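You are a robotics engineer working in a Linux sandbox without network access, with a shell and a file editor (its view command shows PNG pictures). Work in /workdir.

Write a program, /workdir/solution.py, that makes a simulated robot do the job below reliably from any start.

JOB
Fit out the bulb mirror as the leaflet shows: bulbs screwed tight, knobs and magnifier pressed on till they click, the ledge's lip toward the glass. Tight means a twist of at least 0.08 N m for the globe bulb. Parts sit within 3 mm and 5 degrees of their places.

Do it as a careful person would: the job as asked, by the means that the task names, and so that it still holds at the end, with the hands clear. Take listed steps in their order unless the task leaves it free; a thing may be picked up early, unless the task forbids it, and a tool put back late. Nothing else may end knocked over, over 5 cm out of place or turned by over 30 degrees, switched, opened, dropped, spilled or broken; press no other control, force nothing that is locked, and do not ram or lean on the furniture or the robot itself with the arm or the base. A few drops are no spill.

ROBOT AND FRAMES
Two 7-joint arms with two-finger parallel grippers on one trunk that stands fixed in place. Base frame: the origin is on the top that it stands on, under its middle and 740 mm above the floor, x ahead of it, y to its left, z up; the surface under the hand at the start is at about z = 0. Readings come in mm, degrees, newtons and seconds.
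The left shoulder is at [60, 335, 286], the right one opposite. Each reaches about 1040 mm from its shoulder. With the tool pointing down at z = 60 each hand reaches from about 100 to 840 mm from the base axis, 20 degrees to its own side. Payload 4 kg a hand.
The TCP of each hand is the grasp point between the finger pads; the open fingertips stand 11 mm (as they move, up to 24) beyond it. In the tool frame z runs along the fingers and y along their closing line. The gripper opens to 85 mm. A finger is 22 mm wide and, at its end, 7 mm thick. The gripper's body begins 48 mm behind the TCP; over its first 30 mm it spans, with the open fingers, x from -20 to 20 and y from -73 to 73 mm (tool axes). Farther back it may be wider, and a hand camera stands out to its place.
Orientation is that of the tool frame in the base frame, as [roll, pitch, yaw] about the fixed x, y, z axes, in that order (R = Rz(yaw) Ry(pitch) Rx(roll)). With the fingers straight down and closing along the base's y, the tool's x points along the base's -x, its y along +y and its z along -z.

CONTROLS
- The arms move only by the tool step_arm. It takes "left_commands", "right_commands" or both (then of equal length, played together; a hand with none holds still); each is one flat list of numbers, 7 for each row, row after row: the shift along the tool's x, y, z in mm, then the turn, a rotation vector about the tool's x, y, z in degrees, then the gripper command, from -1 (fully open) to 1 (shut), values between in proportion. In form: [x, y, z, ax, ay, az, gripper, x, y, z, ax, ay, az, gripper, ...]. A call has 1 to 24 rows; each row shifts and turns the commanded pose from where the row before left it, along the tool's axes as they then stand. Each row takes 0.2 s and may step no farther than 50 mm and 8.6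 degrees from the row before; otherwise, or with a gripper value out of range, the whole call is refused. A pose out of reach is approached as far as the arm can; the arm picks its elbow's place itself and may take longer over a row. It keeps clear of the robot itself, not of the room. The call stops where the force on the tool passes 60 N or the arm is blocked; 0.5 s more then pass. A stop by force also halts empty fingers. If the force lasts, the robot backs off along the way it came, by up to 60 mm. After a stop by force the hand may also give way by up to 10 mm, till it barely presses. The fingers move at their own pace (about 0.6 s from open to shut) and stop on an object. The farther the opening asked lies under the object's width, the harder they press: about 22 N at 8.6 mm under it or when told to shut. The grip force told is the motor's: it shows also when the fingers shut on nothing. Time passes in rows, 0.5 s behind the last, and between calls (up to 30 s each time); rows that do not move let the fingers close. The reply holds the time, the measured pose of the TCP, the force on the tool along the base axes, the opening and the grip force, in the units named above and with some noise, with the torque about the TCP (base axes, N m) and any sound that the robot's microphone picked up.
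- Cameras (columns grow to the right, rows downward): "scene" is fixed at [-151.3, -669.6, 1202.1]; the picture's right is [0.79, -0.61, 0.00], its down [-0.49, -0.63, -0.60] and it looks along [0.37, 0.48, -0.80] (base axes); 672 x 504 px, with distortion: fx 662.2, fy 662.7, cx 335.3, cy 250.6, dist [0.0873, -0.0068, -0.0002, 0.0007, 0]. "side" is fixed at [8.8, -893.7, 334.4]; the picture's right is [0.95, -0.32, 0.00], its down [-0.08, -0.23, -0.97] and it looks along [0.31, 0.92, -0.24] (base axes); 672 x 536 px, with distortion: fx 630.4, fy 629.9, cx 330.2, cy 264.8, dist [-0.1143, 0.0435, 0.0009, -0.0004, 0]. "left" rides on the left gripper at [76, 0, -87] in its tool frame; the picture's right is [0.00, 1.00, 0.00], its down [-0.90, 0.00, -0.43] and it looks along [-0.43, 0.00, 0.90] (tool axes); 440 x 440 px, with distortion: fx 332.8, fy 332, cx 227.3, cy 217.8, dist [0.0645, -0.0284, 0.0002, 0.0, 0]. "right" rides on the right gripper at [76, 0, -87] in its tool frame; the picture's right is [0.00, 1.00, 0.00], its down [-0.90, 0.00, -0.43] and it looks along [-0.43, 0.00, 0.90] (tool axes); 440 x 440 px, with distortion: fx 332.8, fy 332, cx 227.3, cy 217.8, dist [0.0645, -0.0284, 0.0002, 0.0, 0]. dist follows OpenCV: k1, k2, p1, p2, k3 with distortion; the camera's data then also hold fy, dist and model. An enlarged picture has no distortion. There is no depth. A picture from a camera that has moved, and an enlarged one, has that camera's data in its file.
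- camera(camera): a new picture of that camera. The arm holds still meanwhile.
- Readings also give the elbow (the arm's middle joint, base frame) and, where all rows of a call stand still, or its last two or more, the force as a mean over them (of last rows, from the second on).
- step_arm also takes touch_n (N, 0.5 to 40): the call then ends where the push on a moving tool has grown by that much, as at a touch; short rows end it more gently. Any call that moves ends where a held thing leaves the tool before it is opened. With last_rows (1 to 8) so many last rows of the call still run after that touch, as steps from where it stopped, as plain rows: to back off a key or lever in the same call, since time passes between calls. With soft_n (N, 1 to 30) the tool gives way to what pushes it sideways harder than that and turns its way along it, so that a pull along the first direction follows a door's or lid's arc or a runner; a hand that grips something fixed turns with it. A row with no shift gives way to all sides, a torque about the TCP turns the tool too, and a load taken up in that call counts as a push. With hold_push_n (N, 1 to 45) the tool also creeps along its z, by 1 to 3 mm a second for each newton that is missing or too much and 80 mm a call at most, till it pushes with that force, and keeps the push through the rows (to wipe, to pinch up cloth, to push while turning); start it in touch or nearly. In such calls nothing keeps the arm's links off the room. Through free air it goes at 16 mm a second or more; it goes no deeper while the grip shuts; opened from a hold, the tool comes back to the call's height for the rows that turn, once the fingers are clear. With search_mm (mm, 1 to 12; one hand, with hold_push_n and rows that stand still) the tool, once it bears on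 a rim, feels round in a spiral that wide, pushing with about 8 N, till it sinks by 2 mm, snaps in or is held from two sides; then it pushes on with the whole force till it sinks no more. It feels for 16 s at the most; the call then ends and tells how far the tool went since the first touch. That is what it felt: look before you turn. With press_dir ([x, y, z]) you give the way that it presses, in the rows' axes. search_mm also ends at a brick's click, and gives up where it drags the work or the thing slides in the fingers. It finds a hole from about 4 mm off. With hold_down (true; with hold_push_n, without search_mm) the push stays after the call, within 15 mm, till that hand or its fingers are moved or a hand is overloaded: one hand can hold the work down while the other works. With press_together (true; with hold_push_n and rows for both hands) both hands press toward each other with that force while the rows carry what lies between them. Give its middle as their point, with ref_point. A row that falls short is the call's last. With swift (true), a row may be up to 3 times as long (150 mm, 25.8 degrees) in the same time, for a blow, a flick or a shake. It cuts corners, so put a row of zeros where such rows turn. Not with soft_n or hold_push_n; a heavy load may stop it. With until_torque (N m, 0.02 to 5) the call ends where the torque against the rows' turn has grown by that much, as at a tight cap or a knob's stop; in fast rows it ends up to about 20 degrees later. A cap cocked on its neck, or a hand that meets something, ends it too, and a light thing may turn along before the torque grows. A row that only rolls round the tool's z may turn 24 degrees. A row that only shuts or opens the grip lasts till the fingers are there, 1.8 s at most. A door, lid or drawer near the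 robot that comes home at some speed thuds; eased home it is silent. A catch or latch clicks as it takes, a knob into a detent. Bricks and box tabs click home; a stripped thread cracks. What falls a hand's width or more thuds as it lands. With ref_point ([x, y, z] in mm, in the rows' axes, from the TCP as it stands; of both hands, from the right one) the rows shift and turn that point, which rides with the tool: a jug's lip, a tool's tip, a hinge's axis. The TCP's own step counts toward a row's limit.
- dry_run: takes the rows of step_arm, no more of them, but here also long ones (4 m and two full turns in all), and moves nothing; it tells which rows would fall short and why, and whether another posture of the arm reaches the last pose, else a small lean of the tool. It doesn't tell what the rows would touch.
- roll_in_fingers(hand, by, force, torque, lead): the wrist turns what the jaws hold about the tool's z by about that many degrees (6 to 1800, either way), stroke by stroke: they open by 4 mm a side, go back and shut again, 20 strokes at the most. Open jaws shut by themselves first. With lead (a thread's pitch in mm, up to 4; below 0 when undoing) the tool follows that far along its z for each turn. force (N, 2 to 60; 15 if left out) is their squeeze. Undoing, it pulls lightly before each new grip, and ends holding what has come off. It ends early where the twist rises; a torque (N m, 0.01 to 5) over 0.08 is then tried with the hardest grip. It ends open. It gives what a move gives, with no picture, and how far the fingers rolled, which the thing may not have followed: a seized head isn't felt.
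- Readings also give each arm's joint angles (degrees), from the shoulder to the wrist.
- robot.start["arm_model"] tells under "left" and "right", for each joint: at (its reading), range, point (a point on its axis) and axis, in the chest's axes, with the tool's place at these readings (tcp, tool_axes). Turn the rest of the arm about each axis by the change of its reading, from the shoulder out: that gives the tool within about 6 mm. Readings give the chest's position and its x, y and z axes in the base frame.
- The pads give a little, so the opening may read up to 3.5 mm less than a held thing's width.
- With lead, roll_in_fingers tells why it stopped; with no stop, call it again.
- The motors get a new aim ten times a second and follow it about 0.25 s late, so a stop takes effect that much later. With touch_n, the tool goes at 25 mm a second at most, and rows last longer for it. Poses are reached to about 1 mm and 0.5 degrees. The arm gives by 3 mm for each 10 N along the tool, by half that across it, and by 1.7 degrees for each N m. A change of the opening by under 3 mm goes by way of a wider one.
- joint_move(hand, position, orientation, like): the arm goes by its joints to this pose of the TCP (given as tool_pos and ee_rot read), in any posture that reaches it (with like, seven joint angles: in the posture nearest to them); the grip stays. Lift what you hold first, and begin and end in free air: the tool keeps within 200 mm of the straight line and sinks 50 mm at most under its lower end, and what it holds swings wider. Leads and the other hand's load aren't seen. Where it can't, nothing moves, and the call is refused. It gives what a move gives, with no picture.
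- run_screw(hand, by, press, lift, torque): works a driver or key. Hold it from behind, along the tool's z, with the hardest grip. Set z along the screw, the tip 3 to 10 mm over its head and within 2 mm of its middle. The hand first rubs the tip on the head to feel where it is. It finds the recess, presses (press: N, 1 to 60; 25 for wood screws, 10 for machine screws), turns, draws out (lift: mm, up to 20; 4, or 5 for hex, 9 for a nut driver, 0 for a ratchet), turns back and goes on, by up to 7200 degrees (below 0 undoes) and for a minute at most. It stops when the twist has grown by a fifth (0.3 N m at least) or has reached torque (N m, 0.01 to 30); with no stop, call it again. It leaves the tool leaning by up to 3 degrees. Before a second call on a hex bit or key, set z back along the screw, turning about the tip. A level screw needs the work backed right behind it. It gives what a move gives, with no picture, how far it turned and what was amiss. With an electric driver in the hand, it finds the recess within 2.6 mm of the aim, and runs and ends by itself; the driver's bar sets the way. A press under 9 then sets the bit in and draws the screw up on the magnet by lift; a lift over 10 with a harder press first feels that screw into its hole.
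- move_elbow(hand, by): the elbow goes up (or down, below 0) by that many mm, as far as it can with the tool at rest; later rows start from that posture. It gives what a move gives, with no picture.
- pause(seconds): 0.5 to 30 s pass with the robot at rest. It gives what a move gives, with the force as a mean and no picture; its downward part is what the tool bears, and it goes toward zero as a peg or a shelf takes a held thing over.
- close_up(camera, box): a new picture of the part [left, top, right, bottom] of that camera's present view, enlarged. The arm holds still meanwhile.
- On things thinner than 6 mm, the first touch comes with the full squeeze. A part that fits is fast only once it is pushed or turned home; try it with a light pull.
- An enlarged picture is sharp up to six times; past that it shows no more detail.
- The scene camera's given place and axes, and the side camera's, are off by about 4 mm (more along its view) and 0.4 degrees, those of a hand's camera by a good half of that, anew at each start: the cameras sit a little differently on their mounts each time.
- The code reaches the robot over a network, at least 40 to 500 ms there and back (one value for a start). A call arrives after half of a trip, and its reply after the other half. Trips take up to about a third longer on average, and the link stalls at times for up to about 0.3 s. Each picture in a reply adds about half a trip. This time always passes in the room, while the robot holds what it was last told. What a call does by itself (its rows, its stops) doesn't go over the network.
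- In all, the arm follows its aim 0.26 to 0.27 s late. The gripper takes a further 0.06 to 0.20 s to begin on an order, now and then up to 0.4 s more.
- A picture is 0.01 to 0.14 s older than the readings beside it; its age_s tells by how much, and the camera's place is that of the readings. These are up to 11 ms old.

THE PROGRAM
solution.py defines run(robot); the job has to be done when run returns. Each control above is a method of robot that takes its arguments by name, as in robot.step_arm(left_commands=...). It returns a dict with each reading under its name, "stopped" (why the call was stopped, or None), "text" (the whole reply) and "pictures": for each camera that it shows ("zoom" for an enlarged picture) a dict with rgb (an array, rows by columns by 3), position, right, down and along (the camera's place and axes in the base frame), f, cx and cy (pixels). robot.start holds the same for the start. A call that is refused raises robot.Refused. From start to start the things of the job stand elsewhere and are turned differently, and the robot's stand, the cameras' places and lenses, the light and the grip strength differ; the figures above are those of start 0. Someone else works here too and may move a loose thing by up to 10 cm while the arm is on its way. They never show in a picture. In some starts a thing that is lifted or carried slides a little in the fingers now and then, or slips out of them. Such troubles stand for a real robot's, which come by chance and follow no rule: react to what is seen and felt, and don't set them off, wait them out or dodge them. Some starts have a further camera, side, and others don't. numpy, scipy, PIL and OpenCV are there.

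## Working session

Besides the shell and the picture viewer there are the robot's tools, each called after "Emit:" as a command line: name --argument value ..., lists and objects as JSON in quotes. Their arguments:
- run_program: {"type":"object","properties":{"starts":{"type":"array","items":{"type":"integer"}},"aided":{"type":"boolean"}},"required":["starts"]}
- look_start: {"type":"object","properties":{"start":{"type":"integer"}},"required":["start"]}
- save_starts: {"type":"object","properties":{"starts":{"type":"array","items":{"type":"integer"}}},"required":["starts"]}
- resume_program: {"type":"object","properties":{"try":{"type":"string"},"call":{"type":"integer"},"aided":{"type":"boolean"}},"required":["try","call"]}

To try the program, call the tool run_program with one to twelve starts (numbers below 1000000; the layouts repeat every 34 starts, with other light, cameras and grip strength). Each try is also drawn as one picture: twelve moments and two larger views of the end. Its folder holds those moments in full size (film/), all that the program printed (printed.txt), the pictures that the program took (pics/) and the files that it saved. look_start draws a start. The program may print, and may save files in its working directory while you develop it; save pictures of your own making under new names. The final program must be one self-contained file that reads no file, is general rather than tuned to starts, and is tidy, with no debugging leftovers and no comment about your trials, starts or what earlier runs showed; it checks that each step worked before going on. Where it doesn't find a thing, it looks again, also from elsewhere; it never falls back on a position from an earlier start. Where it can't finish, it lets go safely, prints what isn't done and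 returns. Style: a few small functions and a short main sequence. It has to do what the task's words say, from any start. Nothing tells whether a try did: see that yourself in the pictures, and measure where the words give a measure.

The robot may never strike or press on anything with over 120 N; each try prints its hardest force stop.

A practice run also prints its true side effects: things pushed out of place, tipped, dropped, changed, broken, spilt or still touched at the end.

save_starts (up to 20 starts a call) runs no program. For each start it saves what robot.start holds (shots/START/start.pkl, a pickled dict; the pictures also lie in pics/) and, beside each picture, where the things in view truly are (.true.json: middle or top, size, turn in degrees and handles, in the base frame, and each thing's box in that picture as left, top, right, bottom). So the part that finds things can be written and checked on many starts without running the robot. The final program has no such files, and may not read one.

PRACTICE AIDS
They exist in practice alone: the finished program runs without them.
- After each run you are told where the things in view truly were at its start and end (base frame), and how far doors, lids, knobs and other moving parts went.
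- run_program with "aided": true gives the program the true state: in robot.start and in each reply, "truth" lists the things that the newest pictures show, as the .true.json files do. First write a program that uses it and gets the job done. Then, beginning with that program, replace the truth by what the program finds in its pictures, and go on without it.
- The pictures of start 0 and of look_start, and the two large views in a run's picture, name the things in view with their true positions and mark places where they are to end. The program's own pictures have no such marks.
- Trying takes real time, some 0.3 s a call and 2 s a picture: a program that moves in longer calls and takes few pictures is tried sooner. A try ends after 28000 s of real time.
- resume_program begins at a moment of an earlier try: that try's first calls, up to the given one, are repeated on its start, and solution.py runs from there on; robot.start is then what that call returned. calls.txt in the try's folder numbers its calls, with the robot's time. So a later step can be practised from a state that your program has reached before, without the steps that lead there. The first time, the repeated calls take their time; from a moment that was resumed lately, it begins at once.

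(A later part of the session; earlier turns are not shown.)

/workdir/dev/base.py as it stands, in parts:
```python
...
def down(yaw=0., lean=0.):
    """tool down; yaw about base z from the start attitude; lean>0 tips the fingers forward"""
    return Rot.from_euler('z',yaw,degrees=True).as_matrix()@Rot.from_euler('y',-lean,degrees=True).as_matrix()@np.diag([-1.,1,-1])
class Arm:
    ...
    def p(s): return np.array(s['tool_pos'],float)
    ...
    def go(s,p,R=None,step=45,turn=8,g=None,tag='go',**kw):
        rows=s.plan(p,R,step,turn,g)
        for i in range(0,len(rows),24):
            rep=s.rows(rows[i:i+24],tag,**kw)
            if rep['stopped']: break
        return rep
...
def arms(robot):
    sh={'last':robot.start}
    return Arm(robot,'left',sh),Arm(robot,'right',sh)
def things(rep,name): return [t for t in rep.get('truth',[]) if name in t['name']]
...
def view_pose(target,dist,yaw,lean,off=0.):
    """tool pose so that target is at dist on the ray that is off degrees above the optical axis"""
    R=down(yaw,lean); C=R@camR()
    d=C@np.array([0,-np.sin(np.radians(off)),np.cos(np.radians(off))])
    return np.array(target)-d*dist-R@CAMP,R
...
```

Emit:
run_program --starts '[4]' --aided true

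```text
start 4: the program ran to its end; ended at 184 s after 97 calls; force stops 0; side effects: none; picture: runs/007_start4/film.png
truly, at the start (base frame, mm): bulb mirror frame middle [358.0, -95.0, 29.0], turned -90.0 degrees; phone ledge middle [224.0, -388.0, 13.0], turned 73.0 degrees; globe bulb middle [333.0, 322.0, 41.0], turned -93.0 degrees; globe bulb middle [400.0, 314.0, 41.0], turned 17.0 degrees; globe bulb middle [323.0, 100.0, 41.0], turned 5.0 degrees; globe bulb middle [470.0, 299.0, 41.0], turned 78.0 degrees; globe bulb middle [228.0, 300.0, 41.0], turned -91.0 degrees; globe bulb middle [212.0, 169.0, 41.0], turned -25.0 degrees; dimmer knob middle [333.0, -454.0, 16.0], turned -122.0 degrees; dimmer knob middle [196.0, -189.0, 16.0], turned 133.0 degrees; round magnifier middle [322.0, -311.0, 15.0], turned 12.0 degrees; bulb mirror leaflet middle [643.0, -95.0, 133.0], turned -90.0 degrees; bulb holder middle [363.0, 195.0, 17.0], turned -90.0 degrees; blue work board middle [363.0, -95.0, 8.0], turned -90.0 degrees; dressing table light button middle [738.0, -530.0, 363.0], slid to -0.0 (shut 0.0, open 3.0)
truly, at the end (base frame, mm): bulb mirror frame middle [358.0, -95.0, 29.0], turned -90.0 degrees; phone ledge middle [259.0, -97.0, 55.0], turned -90.0 degrees; globe bulb middle [448.0, 30.0, 62.0], turned 175.0 degrees; globe bulb middle [400.0, 314.0, 41.0], turned 17.0 degrees; globe bulb middle [323.0, 100.0, 41.0], turned 5.0 degrees; globe bulb middle [470.0, 299.0, 41.0], turned 78.0 degrees; globe bulb middle [228.0, 300.0, 41.0], turned -91.0 degrees; globe bulb middle [212.0, 169.0, 41.0], turned -25.0 degrees; dimmer knob middle [333.0, -454.0, 16.0], turned -122.0 degrees; dimmer knob middle [196.0, -189.0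, 16.0], turned 133.0 degrees; round magnifier middle [322.0, -311.0, 15.0], turned 12.0 degrees; blue work board middle [363.0, -95.0, 8.0], turned -90.0 degrees; bulb holder middle [363.0, 195.0, 17.0], turned -90.0 degrees; bulb mirror leaflet middle [643.0, -95.0, 133.0], turned -90.0 degrees; dressing table light button middle [738.0, -530.0, 363.0], slid to -0.0 (shut 0.0, open 3.0)
truly, parts that move: dressing table light button slides from 0 (shut) to 3 (open) mm: -0 at the start, -0 to -0 on the way, -0 at the end
int 7 at its end (1 is at the should']
[174.4] left tw p=[447.7,29.9,85.9] r=[179.9,0.2,88.1] F=[-0.5,0.3,0.0] T=[0.03,-0.01,0.04] w=39.2 gf=33.6 ['left hand out of reach,approached as far as the arm can: row 1 (row 1: joint 7 at its end (1 is at the should']
   TRUTH globe bulb [448.0, 30.0, 62.0] 175.0 0 [26.0, 97.0]
[175.3] left tw p=[447.7,29.9,85.9] r=[179.9,0.2,88.1] F=[-0.3,-0.7,0.3] T=[-0.01,-0.03,-0.02] w=39.2 gf=33.3 ['left hand out of reach,approached as far as the arm can: row 1 (row 1: joint 7 at its end (1 is at the should']
[176.1] left tw p=[447.7,29.9,85.9] r=[179.9,0.2,88.1] F=[0.2,-0.4,0.0] T=[0.03,-0.03,-0.04] w=39.2 gf=33.6 ['left hand out of reach,approached as far as the arm can: row 1 (row 1: joint 7 at its end (1 is at the should']
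[176.9] left tw p=[447.7,29.9,85.9] r=[179.9,0.2,88.1] F=[-0.2,-0.4,0.3] T=[-0.03,0.0,-0.03] w=39.2 gf=34.1 ['left hand out of reach,approached as far as the arm can: row 1 (row 1: joint 7 at its end (1 is at the should']
[177.7] left tw p=[447.7,29.9,85.9] r=[179.9,0.2,88.1] F=[1.0,0.7,0.8] T=[0.0,0.03,-0.02] w=39.2 gf=33.7 ['left hand out of reach,approached as far as the arm can: row 1 (row 1: joint 7 at its end (1 is at the should']
   TRUTH globe bulb [448.0, 30.0, 62.0] 175.0 0 [26.0, 97.0]
[178.6] left tw p=[447.7,29.9,85.9] r=[179.9,0.2,88.1] F=[-1.0,-0.3,0.0] T=[0.0,-0.01,0.02] w=39.2 gf=33.3 ['left hand out of reach,approached as far as the arm can: row 1 (row 1: joint 7 at its end (1 is at the should']
[179.4] left tw p=[447.7,29.9,85.9] r=[179.9,0.2,88.1] F=[-0.9,-0.2,0.1] T=[0.01,0.0,0.03] w=39.2 gf=33.6 ['left hand out of reach,approached as far as the arm can: row 1 (row 1: joint 7 at its end (1 is at the should']
[180.2] left tw p=[447.7,29.9,85.9] r=[179.9,0.2,88.1] F=[0.0,0.6,-0.4] T=[0.03,-0.02,0.02] w=39.2 gf=33.9 ['left hand out of reach,approached as far as the arm can: row 1 (row 1: joint 7 at its end (1 is at the should']
[181.0] left tw p=[447.7,29.9,85.9] r=[179.9,0.2,88.1] F=[-0.1,-0.4,0.1] T=[0.05,0.02,-0.01] w=39.2 gf=33.8 ['left hand out of reach,approached as far as the arm can: row 1 (row 1: joint 7 at its end (1 is at the should']
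   TRUTH globe bulb [448.0, 30.0, 62.0] 175.0 0 [26.0, 97.0]
[182.1] left grip p=[447.7,29.9,85.9] r=[179.9,0.2,88.1] F=[-0.3,0.3,-0.6] T=[-0.02,0.02,0.01] w=60.5 gf=0.0 
[183.9] left go p=[448.3,30.9,166.2] r=[179.9,0.2,88.2] F=[-0.1,0.8,-0.4] T=[0.0,-0.01,0.01] w=60.5 gf=0.1 
   TRUTH bulb mirror frame [358.0, -95.0, 29.0] -90.0 0 [6.0, 52.0]
```

```bash
cd /workdir; cat $(ls -d runs/* | tail -1)/printed.txt | cut -c1-260 | grep -v "^\[.*right go.*F=\[-\?0\.[0-9],-\?0\.[0-9],-\?0\.[0-9]\].*gf=0.[0-9] $"
```

```text
[4.1] left go p=[349.1,449.3,330.0] r=[-179.9,0.1,-180.0] F=[-0.7,0.4,0.4] T=[0.04,0.03,0.01] w=85.5 gf=0.1 
[6.7] right grip p=[431.5,-328.6,97.8] r=[-180.0,0.1,180.0] F=[-0.1,0.3,0.1] T=[0.01,0.03,0.0] w=85.0 gf=0.1 
[11.4] right go p=[430.3,-329.6,16.9] r=[-180.0,0.1,180.0] F=[1.0,0.3,0.5] T=[-0.03,0.01,-0.04] w=85.0 gf=0.1 ['stopped in row 16 (right hand): the force on the tool changed by as much as was asked; the commanded pose now ']
ext 10.995772364618762 10.899999999999999
[12.2] right go p=[430.8,-330.0,44.9] r=[-180.0,0.2,180.0] F=[-0.2,-0.3,-1.0] T=[-0.01,0.02,-0.02] w=85.0 gf=0.1 
[13.4] right grip p=[430.7,-330.1,44.9] r=[-180.0,0.1,180.0] F=[-0.2,-0.7,-0.1] T=[0.0,-0.03,0.01] w=70.6 gf=0.1 
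[17.1] right go p=[430.1,-330.7,22.3] r=[-180.0,0.1,179.9] F=[-0.2,-0.2,1.0] T=[0.01,-0.01,-0.01] w=70.2 gf=0.0 ['stopped in row 12 (right hand): the force on the tool changed by as much as was asked; the commanded pose now ']
ext 16.49055510591716 16.3
[19.1] right grip p=[429.3,-328.9,43.3] r=[180.0,0.2,-180.0] F=[0.1,0.7,-0.1] T=[-0.01,0.01,-0.02] w=39.3 gf=0.0 
[21.9] right go p=[429.5,-329.0,28.6] r=[180.0,0.2,-180.0] F=[-1.1,-0.8,1.6] T=[-0.02,-0.01,0.03] w=39.3 gf=0.1 ['stopped in row 7 (right hand): the force on the tool changed by as much as was asked; the commanded pose now l']
ext 23.097124297517375 22.6
[23.9] right grip p=[431.1,-330.0,45.2] r=[180.0,0.2,179.9] F=[0.3,0.0,-0.1] T=[0.02,0.03,0.02] w=0.2 gf=25.4 
[24.7] right go p=[430.4,-329.7,35.6] r=[180.0,0.2,179.9] F=[0.4,0.4,0.2] T=[-0.02,0.05,0.01] w=0.2 gf=25.2 
[26.6] right go p=[430.5,-330.4,29.9] r=[180.0,0.2,-180.0] F=[0.7,1.1,0.0] T=[-0.04,0.0,0.02] w=0.2 gf=23.8 ['stopped in row 6 (right hand): the force on the tool changed by as much as was asked; the commanded pose now l']
ext 24.717807426123663 23.9
[27.4] right go p=[429.8,-329.8,44.8] r=[180.0,0.3,179.9] F=[-0.6,-0.2,-0.1] T=[-0.02,-0.01,0.01] w=0.2 gf=25.8 
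[29.0] right grip p=[430.0,-329.6,45.0] r=[180.0,0.3,179.9] F=[0.1,-0.1,0.7] T=[0.0,-0.01,0.0] w=85.3 gf=0.0 
[35.9] right grip p=[240.8,-392.5,26.3] r=[-179.8,-18.2,163.1] F=[-0.3,0.2,-0.4] T=[-0.01,-0.02,0.0] w=70.0 gf=32.9 
[37.3] right go p=[241.2,-393.4,178.2] r=[-179.9,-18.2,163.1] F=[0.8,-0.3,-0.6] T=[0.0,0.0,0.01] w=70.0 gf=33.6 
   TRUTH phone ledge [225.0, -388.0, 164.0] 73.0 90 [158.0, 171.0]
[40.1] right go p=[399.9,-198.5,220.4] r=[-179.9,-18.2,163.1] F=[0.0,-0.1,-0.3] T=[-0.02,0.0,0.01] w=70.0 gf=33.6 
[43.7] right go p=[398.9,-2.5,221.9] r=[-179.9,35.9,-89.9] F=[-0.1,-1.1,-0.6] T=[0.04,-0.01,0.02] w=70.0 gf=33.8 
[46.3] left go p=[398.1,72.7,303.3] r=[-144.3,0.0,-179.9] F=[0.5,-0.1,0.1] T=[0.0,-0.04,0.04] w=34.3 gf=0.1 
[47.5] left go p=[398.8,30.6,246.2] r=[-144.0,-0.4,180.0] F=[0.3,0.3,0.1] T=[0.04,-0.02,-0.02] w=34.3 gf=0.0 
[49.3] left go p=[399.1,13.9,222.3] r=[-144.0,-0.3,-179.9] F=[1.0,0.0,-0.2] T=[0.0,-0.01,-0.02] w=34.3 gf=0.1 
[50.9] left grip p=[399.3,14.3,222.3] r=[-144.2,-0.3,-179.9] F=[0.6,1.3,-0.7] T=[0.14,-0.03,-0.01] w=13.2 gf=34.1 
[50.9] right  p=[398.6,-2.6,222.1] r=[-180.0,35.6,-90.0] F=[-0.1,-1.1,0.4] T=[-0.1,0.0,0.05] w=70.0 gf=32.8 
[52.0] right grip p=[398.5,-2.3,222.3] r=[-180.0,35.6,-90.0] F=[0.2,-0.6,0.1] T=[-0.06,0.01,0.02] w=85.3 gf=0.1 
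   TRUTH phone ledge [399.0, -2.0, 201.0] -180.0 38 [178.0, 223.0]
[[ 0. -1. -0.]
 [-1. -0. -0.]
 [ 0.  0. -1.]] [-0.23 -0.12 27.56]
[59.9] left go p=[256.8,-97.5,147.9] r=[180.0,0.0,-89.8] F=[0.7,-0.3,0.2] T=[0.01,-0.01,0.01] w=13.2 gf=33.7 
[60.9] left go p=[257.8,-95.5,93.7] r=[179.9,-0.1,-89.9] F=[-0.4,0.2,0.1] T=[-0.03,0.03,0.03] w=13.2 gf=33.6 
   TRUTH phone ledge [258.0, -96.0, 66.0] -90.0 2 [43.0, 90.0]
[62.4] left go p=[256.7,-96.8,90.3] r=[179.9,-0.1,-89.9] F=[-0.3,-0.3,0.8] T=[0.02,0.0,-0.01] w=13.2 gf=33.6 ['stopped in row 4 (left hand): the force on the tool changed by as much as was asked; the commanded pose now li']
   TRUTH phone ledge [257.0, -97.0, 63.0] -90.0 2 [40.0, 87.0]
[65.1] left push p=[256.8,-97.3,89.8] r=[-180.0,-0.6,-89.9] F=[0.0,2.7,9.9] T=[-0.17,0.09,0.01] w=13.2 gf=33.4 
[67.7] left push p=[257.1,-93.3,79.9] r=[179.9,-0.4,-89.9] F=[-1.3,10.3,15.8] T=[-0.19,0.1,-0.04] w=13.2 gf=34.3 
   TRUTH phone ledge [258.0, -98.0, 56.0] -90.0 14 [25.0, 87.0]
[69.3] left grip p=[257.0,-93.1,79.7] r=[179.9,-0.4,-89.9] F=[-0.4,0.4,-0.8] T=[0.04,0.01,0.03] w=33.5 gf=0.1 
[70.3] left go p=[256.3,-97.0,152.8] r=[180.0,-0.2,-89.8] F=[0.0,-0.1,0.6] T=[0.02,-0.06,-0.02] w=33.5 gf=0.0 
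   TRUTH phone ledge [259.0, -97.0, 55.0] -90.0 15 [24.0, 86.0]
real 79.1232442855835
[73.4] left go p=[449.2,29.2,177.7] r=[-180.0,-0.1,179.8] F=[0.6,-0.9,0.6] T=[0.02,0.02,0.0] w=33.5 gf=0.0 
[75.4] left go p=[334.4,319.8,161.3] r=[-179.8,0.0,179.9] F=[-0.2,-0.3,-0.7] T=[-0.01,0.02,0.02] w=63.7 gf=0.0 
[76.7] left go p=[333.4,320.2,64.2] r=[180.0,-0.2,179.9] F=[-0.2,0.5,-0.2] T=[0.0,-0.01,-0.02] w=63.7 gf=0.1 
[78.5] left grip p=[333.6,320.2,64.5] r=[180.0,-0.2,179.8] F=[-0.7,-0.1,0.2] T=[0.0,-0.02,-0.02] w=39.2 gf=33.8 
[79.7] left go p=[333.4,320.1,158.1] r=[179.9,-0.1,179.9] F=[0.4,0.1,0.5] T=[0.01,-0.01,0.0] w=39.2 gf=33.8 
[81.8] left go p=[449.2,30.2,159.8] r=[-179.9,0.1,179.9] F=[1.0,0.0,-0.1] T=[0.01,-0.04,-0.02] w=39.2 gf=34.1 
[82.8] left go p=[447.9,30.0,110.3] r=[-180.0,0.1,179.9] F=[-1.1,0.3,0.6] T=[-0.03,0.0,0.01] w=39.2 gf=33.9 
[85.1] left go p=[448.9,30.2,90.9] r=[-179.7,0.1,179.9] F=[-0.4,-0.2,0.7] T=[-0.17,-0.03,-0.01] w=39.2 gf=33.7 ['stopped in row 8 (left hand): the force on the tool changed by as much as was asked; the commanded pose now li']
[146.1] left roll_in_fingers p=[448.0,29.8,86.0] r=[179.9,0.4,119.9] F=[0.2,-0.2,0.0] T=[0.02,0.01,0.0] w=57.4 gf=0.0 ['fingers rolled: 780.0','strokes: 5']
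   TRUTH globe bulb [448.0, 30.0, 62.0] -153.0 0 [27.0, 97.0]
real 144.96388816833496
[147.9] left grip p=[448.0,29.8,86.2] r=[179.9,0.4,119.9] F=[-0.6,-0.1,0.4] T=[-0.03,-0.01,-0.05] w=39.2 gf=33.4 
[150.0] left tw p=[447.9,29.8,86.1] r=[179.9,0.4,117.1] F=[-0.6,0.2,0.6] T=[-0.03,0.0,-0.02] w=39.2 gf=33.9 
[151.9] left tw p=[447.8,29.8,86.1] r=[179.9,0.5,114.0] F=[1.4,-1.4,-0.3] T=[-0.02,0.01,0.01] w=39.2 gf=33.2 
[153.9] left tw p=[447.8,29.8,86.1] r=[179.8,0.5,111.2] F=[2.2,-2.0,-1.9] T=[0.04,0.03,0.02] w=39.2 gf=34.0 
[155.9] left tw p=[447.9,29.9,86.1] r=[179.9,0.5,108.0] F=[-0.7,-2.5,-0.1] T=[0.0,-0.04,-0.01] w=39.2 gf=33.4 
   TRUTH globe bulb [448.0, 30.0, 62.0] -165.0 0 [26.0, 97.0]
[158.1] left tw p=[447.9,29.9,86.0] r=[179.9,0.5,104.9] F=[-0.5,-2.1,-0.4] T=[-0.02,-0.02,0.07] w=39.2 gf=33.0 
[160.1] left tw p=[447.8,29.8,86.0] r=[179.9,0.4,102.1] F=[-0.1,-0.2,0.3] T=[-0.01,0.04,-0.02] w=39.2 gf=34.5 
[162.1] left tw p=[447.8,29.8,86.0] r=[179.9,0.4,99.0] F=[0.4,0.6,0.1] T=[-0.02,0.01,-0.02] w=39.2 gf=34.0 
[164.1] left tw p=[447.8,29.8,86.0] r=[179.9,0.4,95.9] F=[-0.7,0.8,-0.2] T=[-0.01,0.0,0.04] w=39.2 gf=33.7 
   TRUTH globe bulb [448.0, 30.0, 62.0] -177.0 0 [26.0, 97.0]
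[166.2] left tw p=[447.8,29.8,86.0] r=[179.9,0.3,93.1] F=[0.6,-0.3,-0.7] T=[0.0,0.03,0.0] w=39.2 gf=33.8 
[168.2] left tw p=[447.8,29.9,85.9] r=[179.9,0.3,89.9] F=[-0.3,-2.3,-0.1] T=[0.06,0.02,-0.03] w=39.2 gf=34.3 
[170.3] left tw p=[447.7,29.9,85.9] r=[179.9,0.2,88.1] F=[-0.7,-0.5,-0.3] T=[0.05,0.01,0.02] w=39.2 gf=34.1 
[171.1] left tw p=[447.7,29.9,85.9] r=[179.9,0.2,88.1] F=[-0.3,0.0,-0.6] T=[0.03,0.01,0.0] w=39.2 gf=33.4 ['left hand out of reach,approached as far as the arm can: row 1 (row 1: joint 7 at its end (1 is at the should']
   TRUTH globe bulb [448.0, 30.0, 62.0] 175.0 0 [26.0, 97.0]
[172.0] left tw p=[447.7,29.9,85.9] r=[179.9,0.2,88.1] F=[-0.3,-0.9,0.6] T=[-0.01,-0.02,0.01] w=39.2 gf=33.6 ['left hand out of reach,approached as far as the arm can: row 1 (row 1: joint 7 at its end (1 is at the should']
[172.8] left tw p=[447.7,29.9,85.9] r=[179.9,0.2,88.1] F=[-0.8,-0.5,1.2] T=[0.04,-0.03,-0.01] w=39.2 gf=33.7 ['left hand out of reach,approached as far as the arm can: row 1 (row 1: joint 7 at its end (1 is at the should']
[173.6] left tw p=[447.7,29.9,85.9] r=[179.9,0.2,88.1] F=[0.5,-0.2,-0.2] T=[-0.01,-0.01,-0.02] w=39.2 gf=33.6 ['left hand out of reach,approached as far as the arm can: row 1 (row 1: joint 7 at its end (1 is at the should']
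[174.4] left tw p=[447.7,29.9,85.9] r=[179.9,0.2,88.1] F=[-0.5,0.3,0.0] T=[0.03,-0.01,0.04] w=39.2 gf=33.6 ['left hand out of reach,approached as far as the arm can: row 1 (row 1: joint 7 at its end (1 is at the should']
   TRUTH globe bulb [448.0, 30.0, 62.0] 175.0 0 [26.0, 97.0]
[175.3] left tw p=[447.7,29.9,85.9] r=[179.9,0.2,88.1] F=[-0.3,-0.7,0.3] T=[-0.01,-0.03,-0.02] w=39.2 gf=33.3 ['left hand out of reach,approached as far as the arm can: row 1 (row 1: joint 7 at its end (1 is at the should']
[176.1] left tw p=[447.7,29.9,85.9] r=[179.9,0.2,88.1] F=[0.2,-0.4,0.0] T=[0.03,-0.03,-0.04] w=39.2 gf=33.6 ['left hand out of reach,approached as far as the arm can: row 1 (row 1: joint 7 at its end (1 is at the should']
[176.9] left tw p=[447.7,29.9,85.9] r=[179.9,0.2,88.1] F=[-0.2,-0.4,0.3] T=[-0.03,0.0,-0.03] w=39.2 gf=34.1 ['left hand out of reach,approached as far as the arm can: row 1 (row 1: joint 7 at its end (1 is at the should']
[177.7] left tw p=[447.7,29.9,85.9] r=[179.9,0.2,88.1] F=[1.0,0.7,0.8] T=[0.0,0.03,-0.02] w=39.2 gf=33.7 ['left hand out of reach,approached as far as the arm can: row 1 (row 1: joint 7 at its end (1 is at the should']
   TRUTH globe bulb [448.0, 30.0, 62.0] 175.0 0 [26.0, 97.0]
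[178.6] left tw p=[447.7,29.9,85.9] r=[179.9,0.2,88.1] F=[-1.0,-0.3,0.0] T=[0.0,-0.01,0.02] w=39.2 gf=33.3 ['left hand out of reach,approached as far as the arm can: row 1 (row 1: joint 7 at its end (1 is at the should']
[179.4] left tw p=[447.7,29.9,85.9] r=[179.9,0.2,88.1] F=[-0.9,-0.2,0.1] T=[0.01,0.0,0.03] w=39.2 gf=33.6 ['left hand out of reach,approached as far as the arm can: row 1 (row 1: joint 7 at its end (1 is at the should']
[180.2] left tw p=[447.7,29.9,85.9] r=[179.9,0.2,88.1] F=[0.0,0.6,-0.4] T=[0.03,-0.02,0.02] w=39.2 gf=33.9 ['left hand out of reach,approached as far as the arm can: row 1 (row 1: joint 7 at its end (1 is at the should']
[181.0] left tw p=[447.7,29.9,85.9] r=[179.9,0.2,88.1] F=[-0.1,-0.4,0.1] T=[0.05,0.02,-0.01] w=39.2 gf=33.8 ['left hand out of reach,approached as far as the arm can: row 1 (row 1: joint 7 at its end (1 is at the should']
   TRUTH globe bulb [448.0, 30.0, 62.0] 175.0 0 [26.0, 97.0]
[182.1] left grip p=[447.7,29.9,85.9] r=[179.9,0.2,88.1] F=[-0.3,0.3,-0.6] T=[-0.02,0.02,0.01] w=60.5 gf=0.0 
[183.9] left go p=[448.3,30.9,166.2] r=[179.9,0.2,88.2] F=[-0.1,0.8,-0.4] T=[0.0,-0.01,0.01] w=60.5 gf=0.1 
   TRUTH bulb mirror frame [358.0, -95.0, 29.0] -90.0 0 [6.0, 52.0]
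```

```bash
cd /workdir
cat > dev/e6.py <<'E'
import sys,time
def run(robot):
    sys.stdout=open('log.txt','w'); t0=time.time()
    L,R=arms(robot)
    F=np.array(things(robot.start,'frame')[0]['centre']); F[2]=40
    meta=[]
    def shot(a,tag):
        r=robot.close_up(camera=a.side,box=[0,0,440,440]); meta.append(dict(side=a.side,tag=tag,p=a.p.tolist(),R=a.R.tolist()))
    for a,s in ((L,1),(R,-1)): a.go([360,s*490,400],down(90*s))
    for a,s in ((L,1),(R,-1)):
        for y in (490,320,140,-50):
            a.go([360,s*y,400],down(90*s)); shot(a,'survey')
        for yaw,lean in ((100,0),(180,-30),(260,0)):
            a.go(*view_pose(F,380,s*yaw,lean,8)); shot(a,'calib')
        a.go([360,s*490,400],down(120*s))
    json.dump(meta,open('meta.json','w')); print('real',t0,time.time()); sys.stdout.flush()
E
cat dev/base.py dev/e6.py > solution.py
```

```text
(no output)
```

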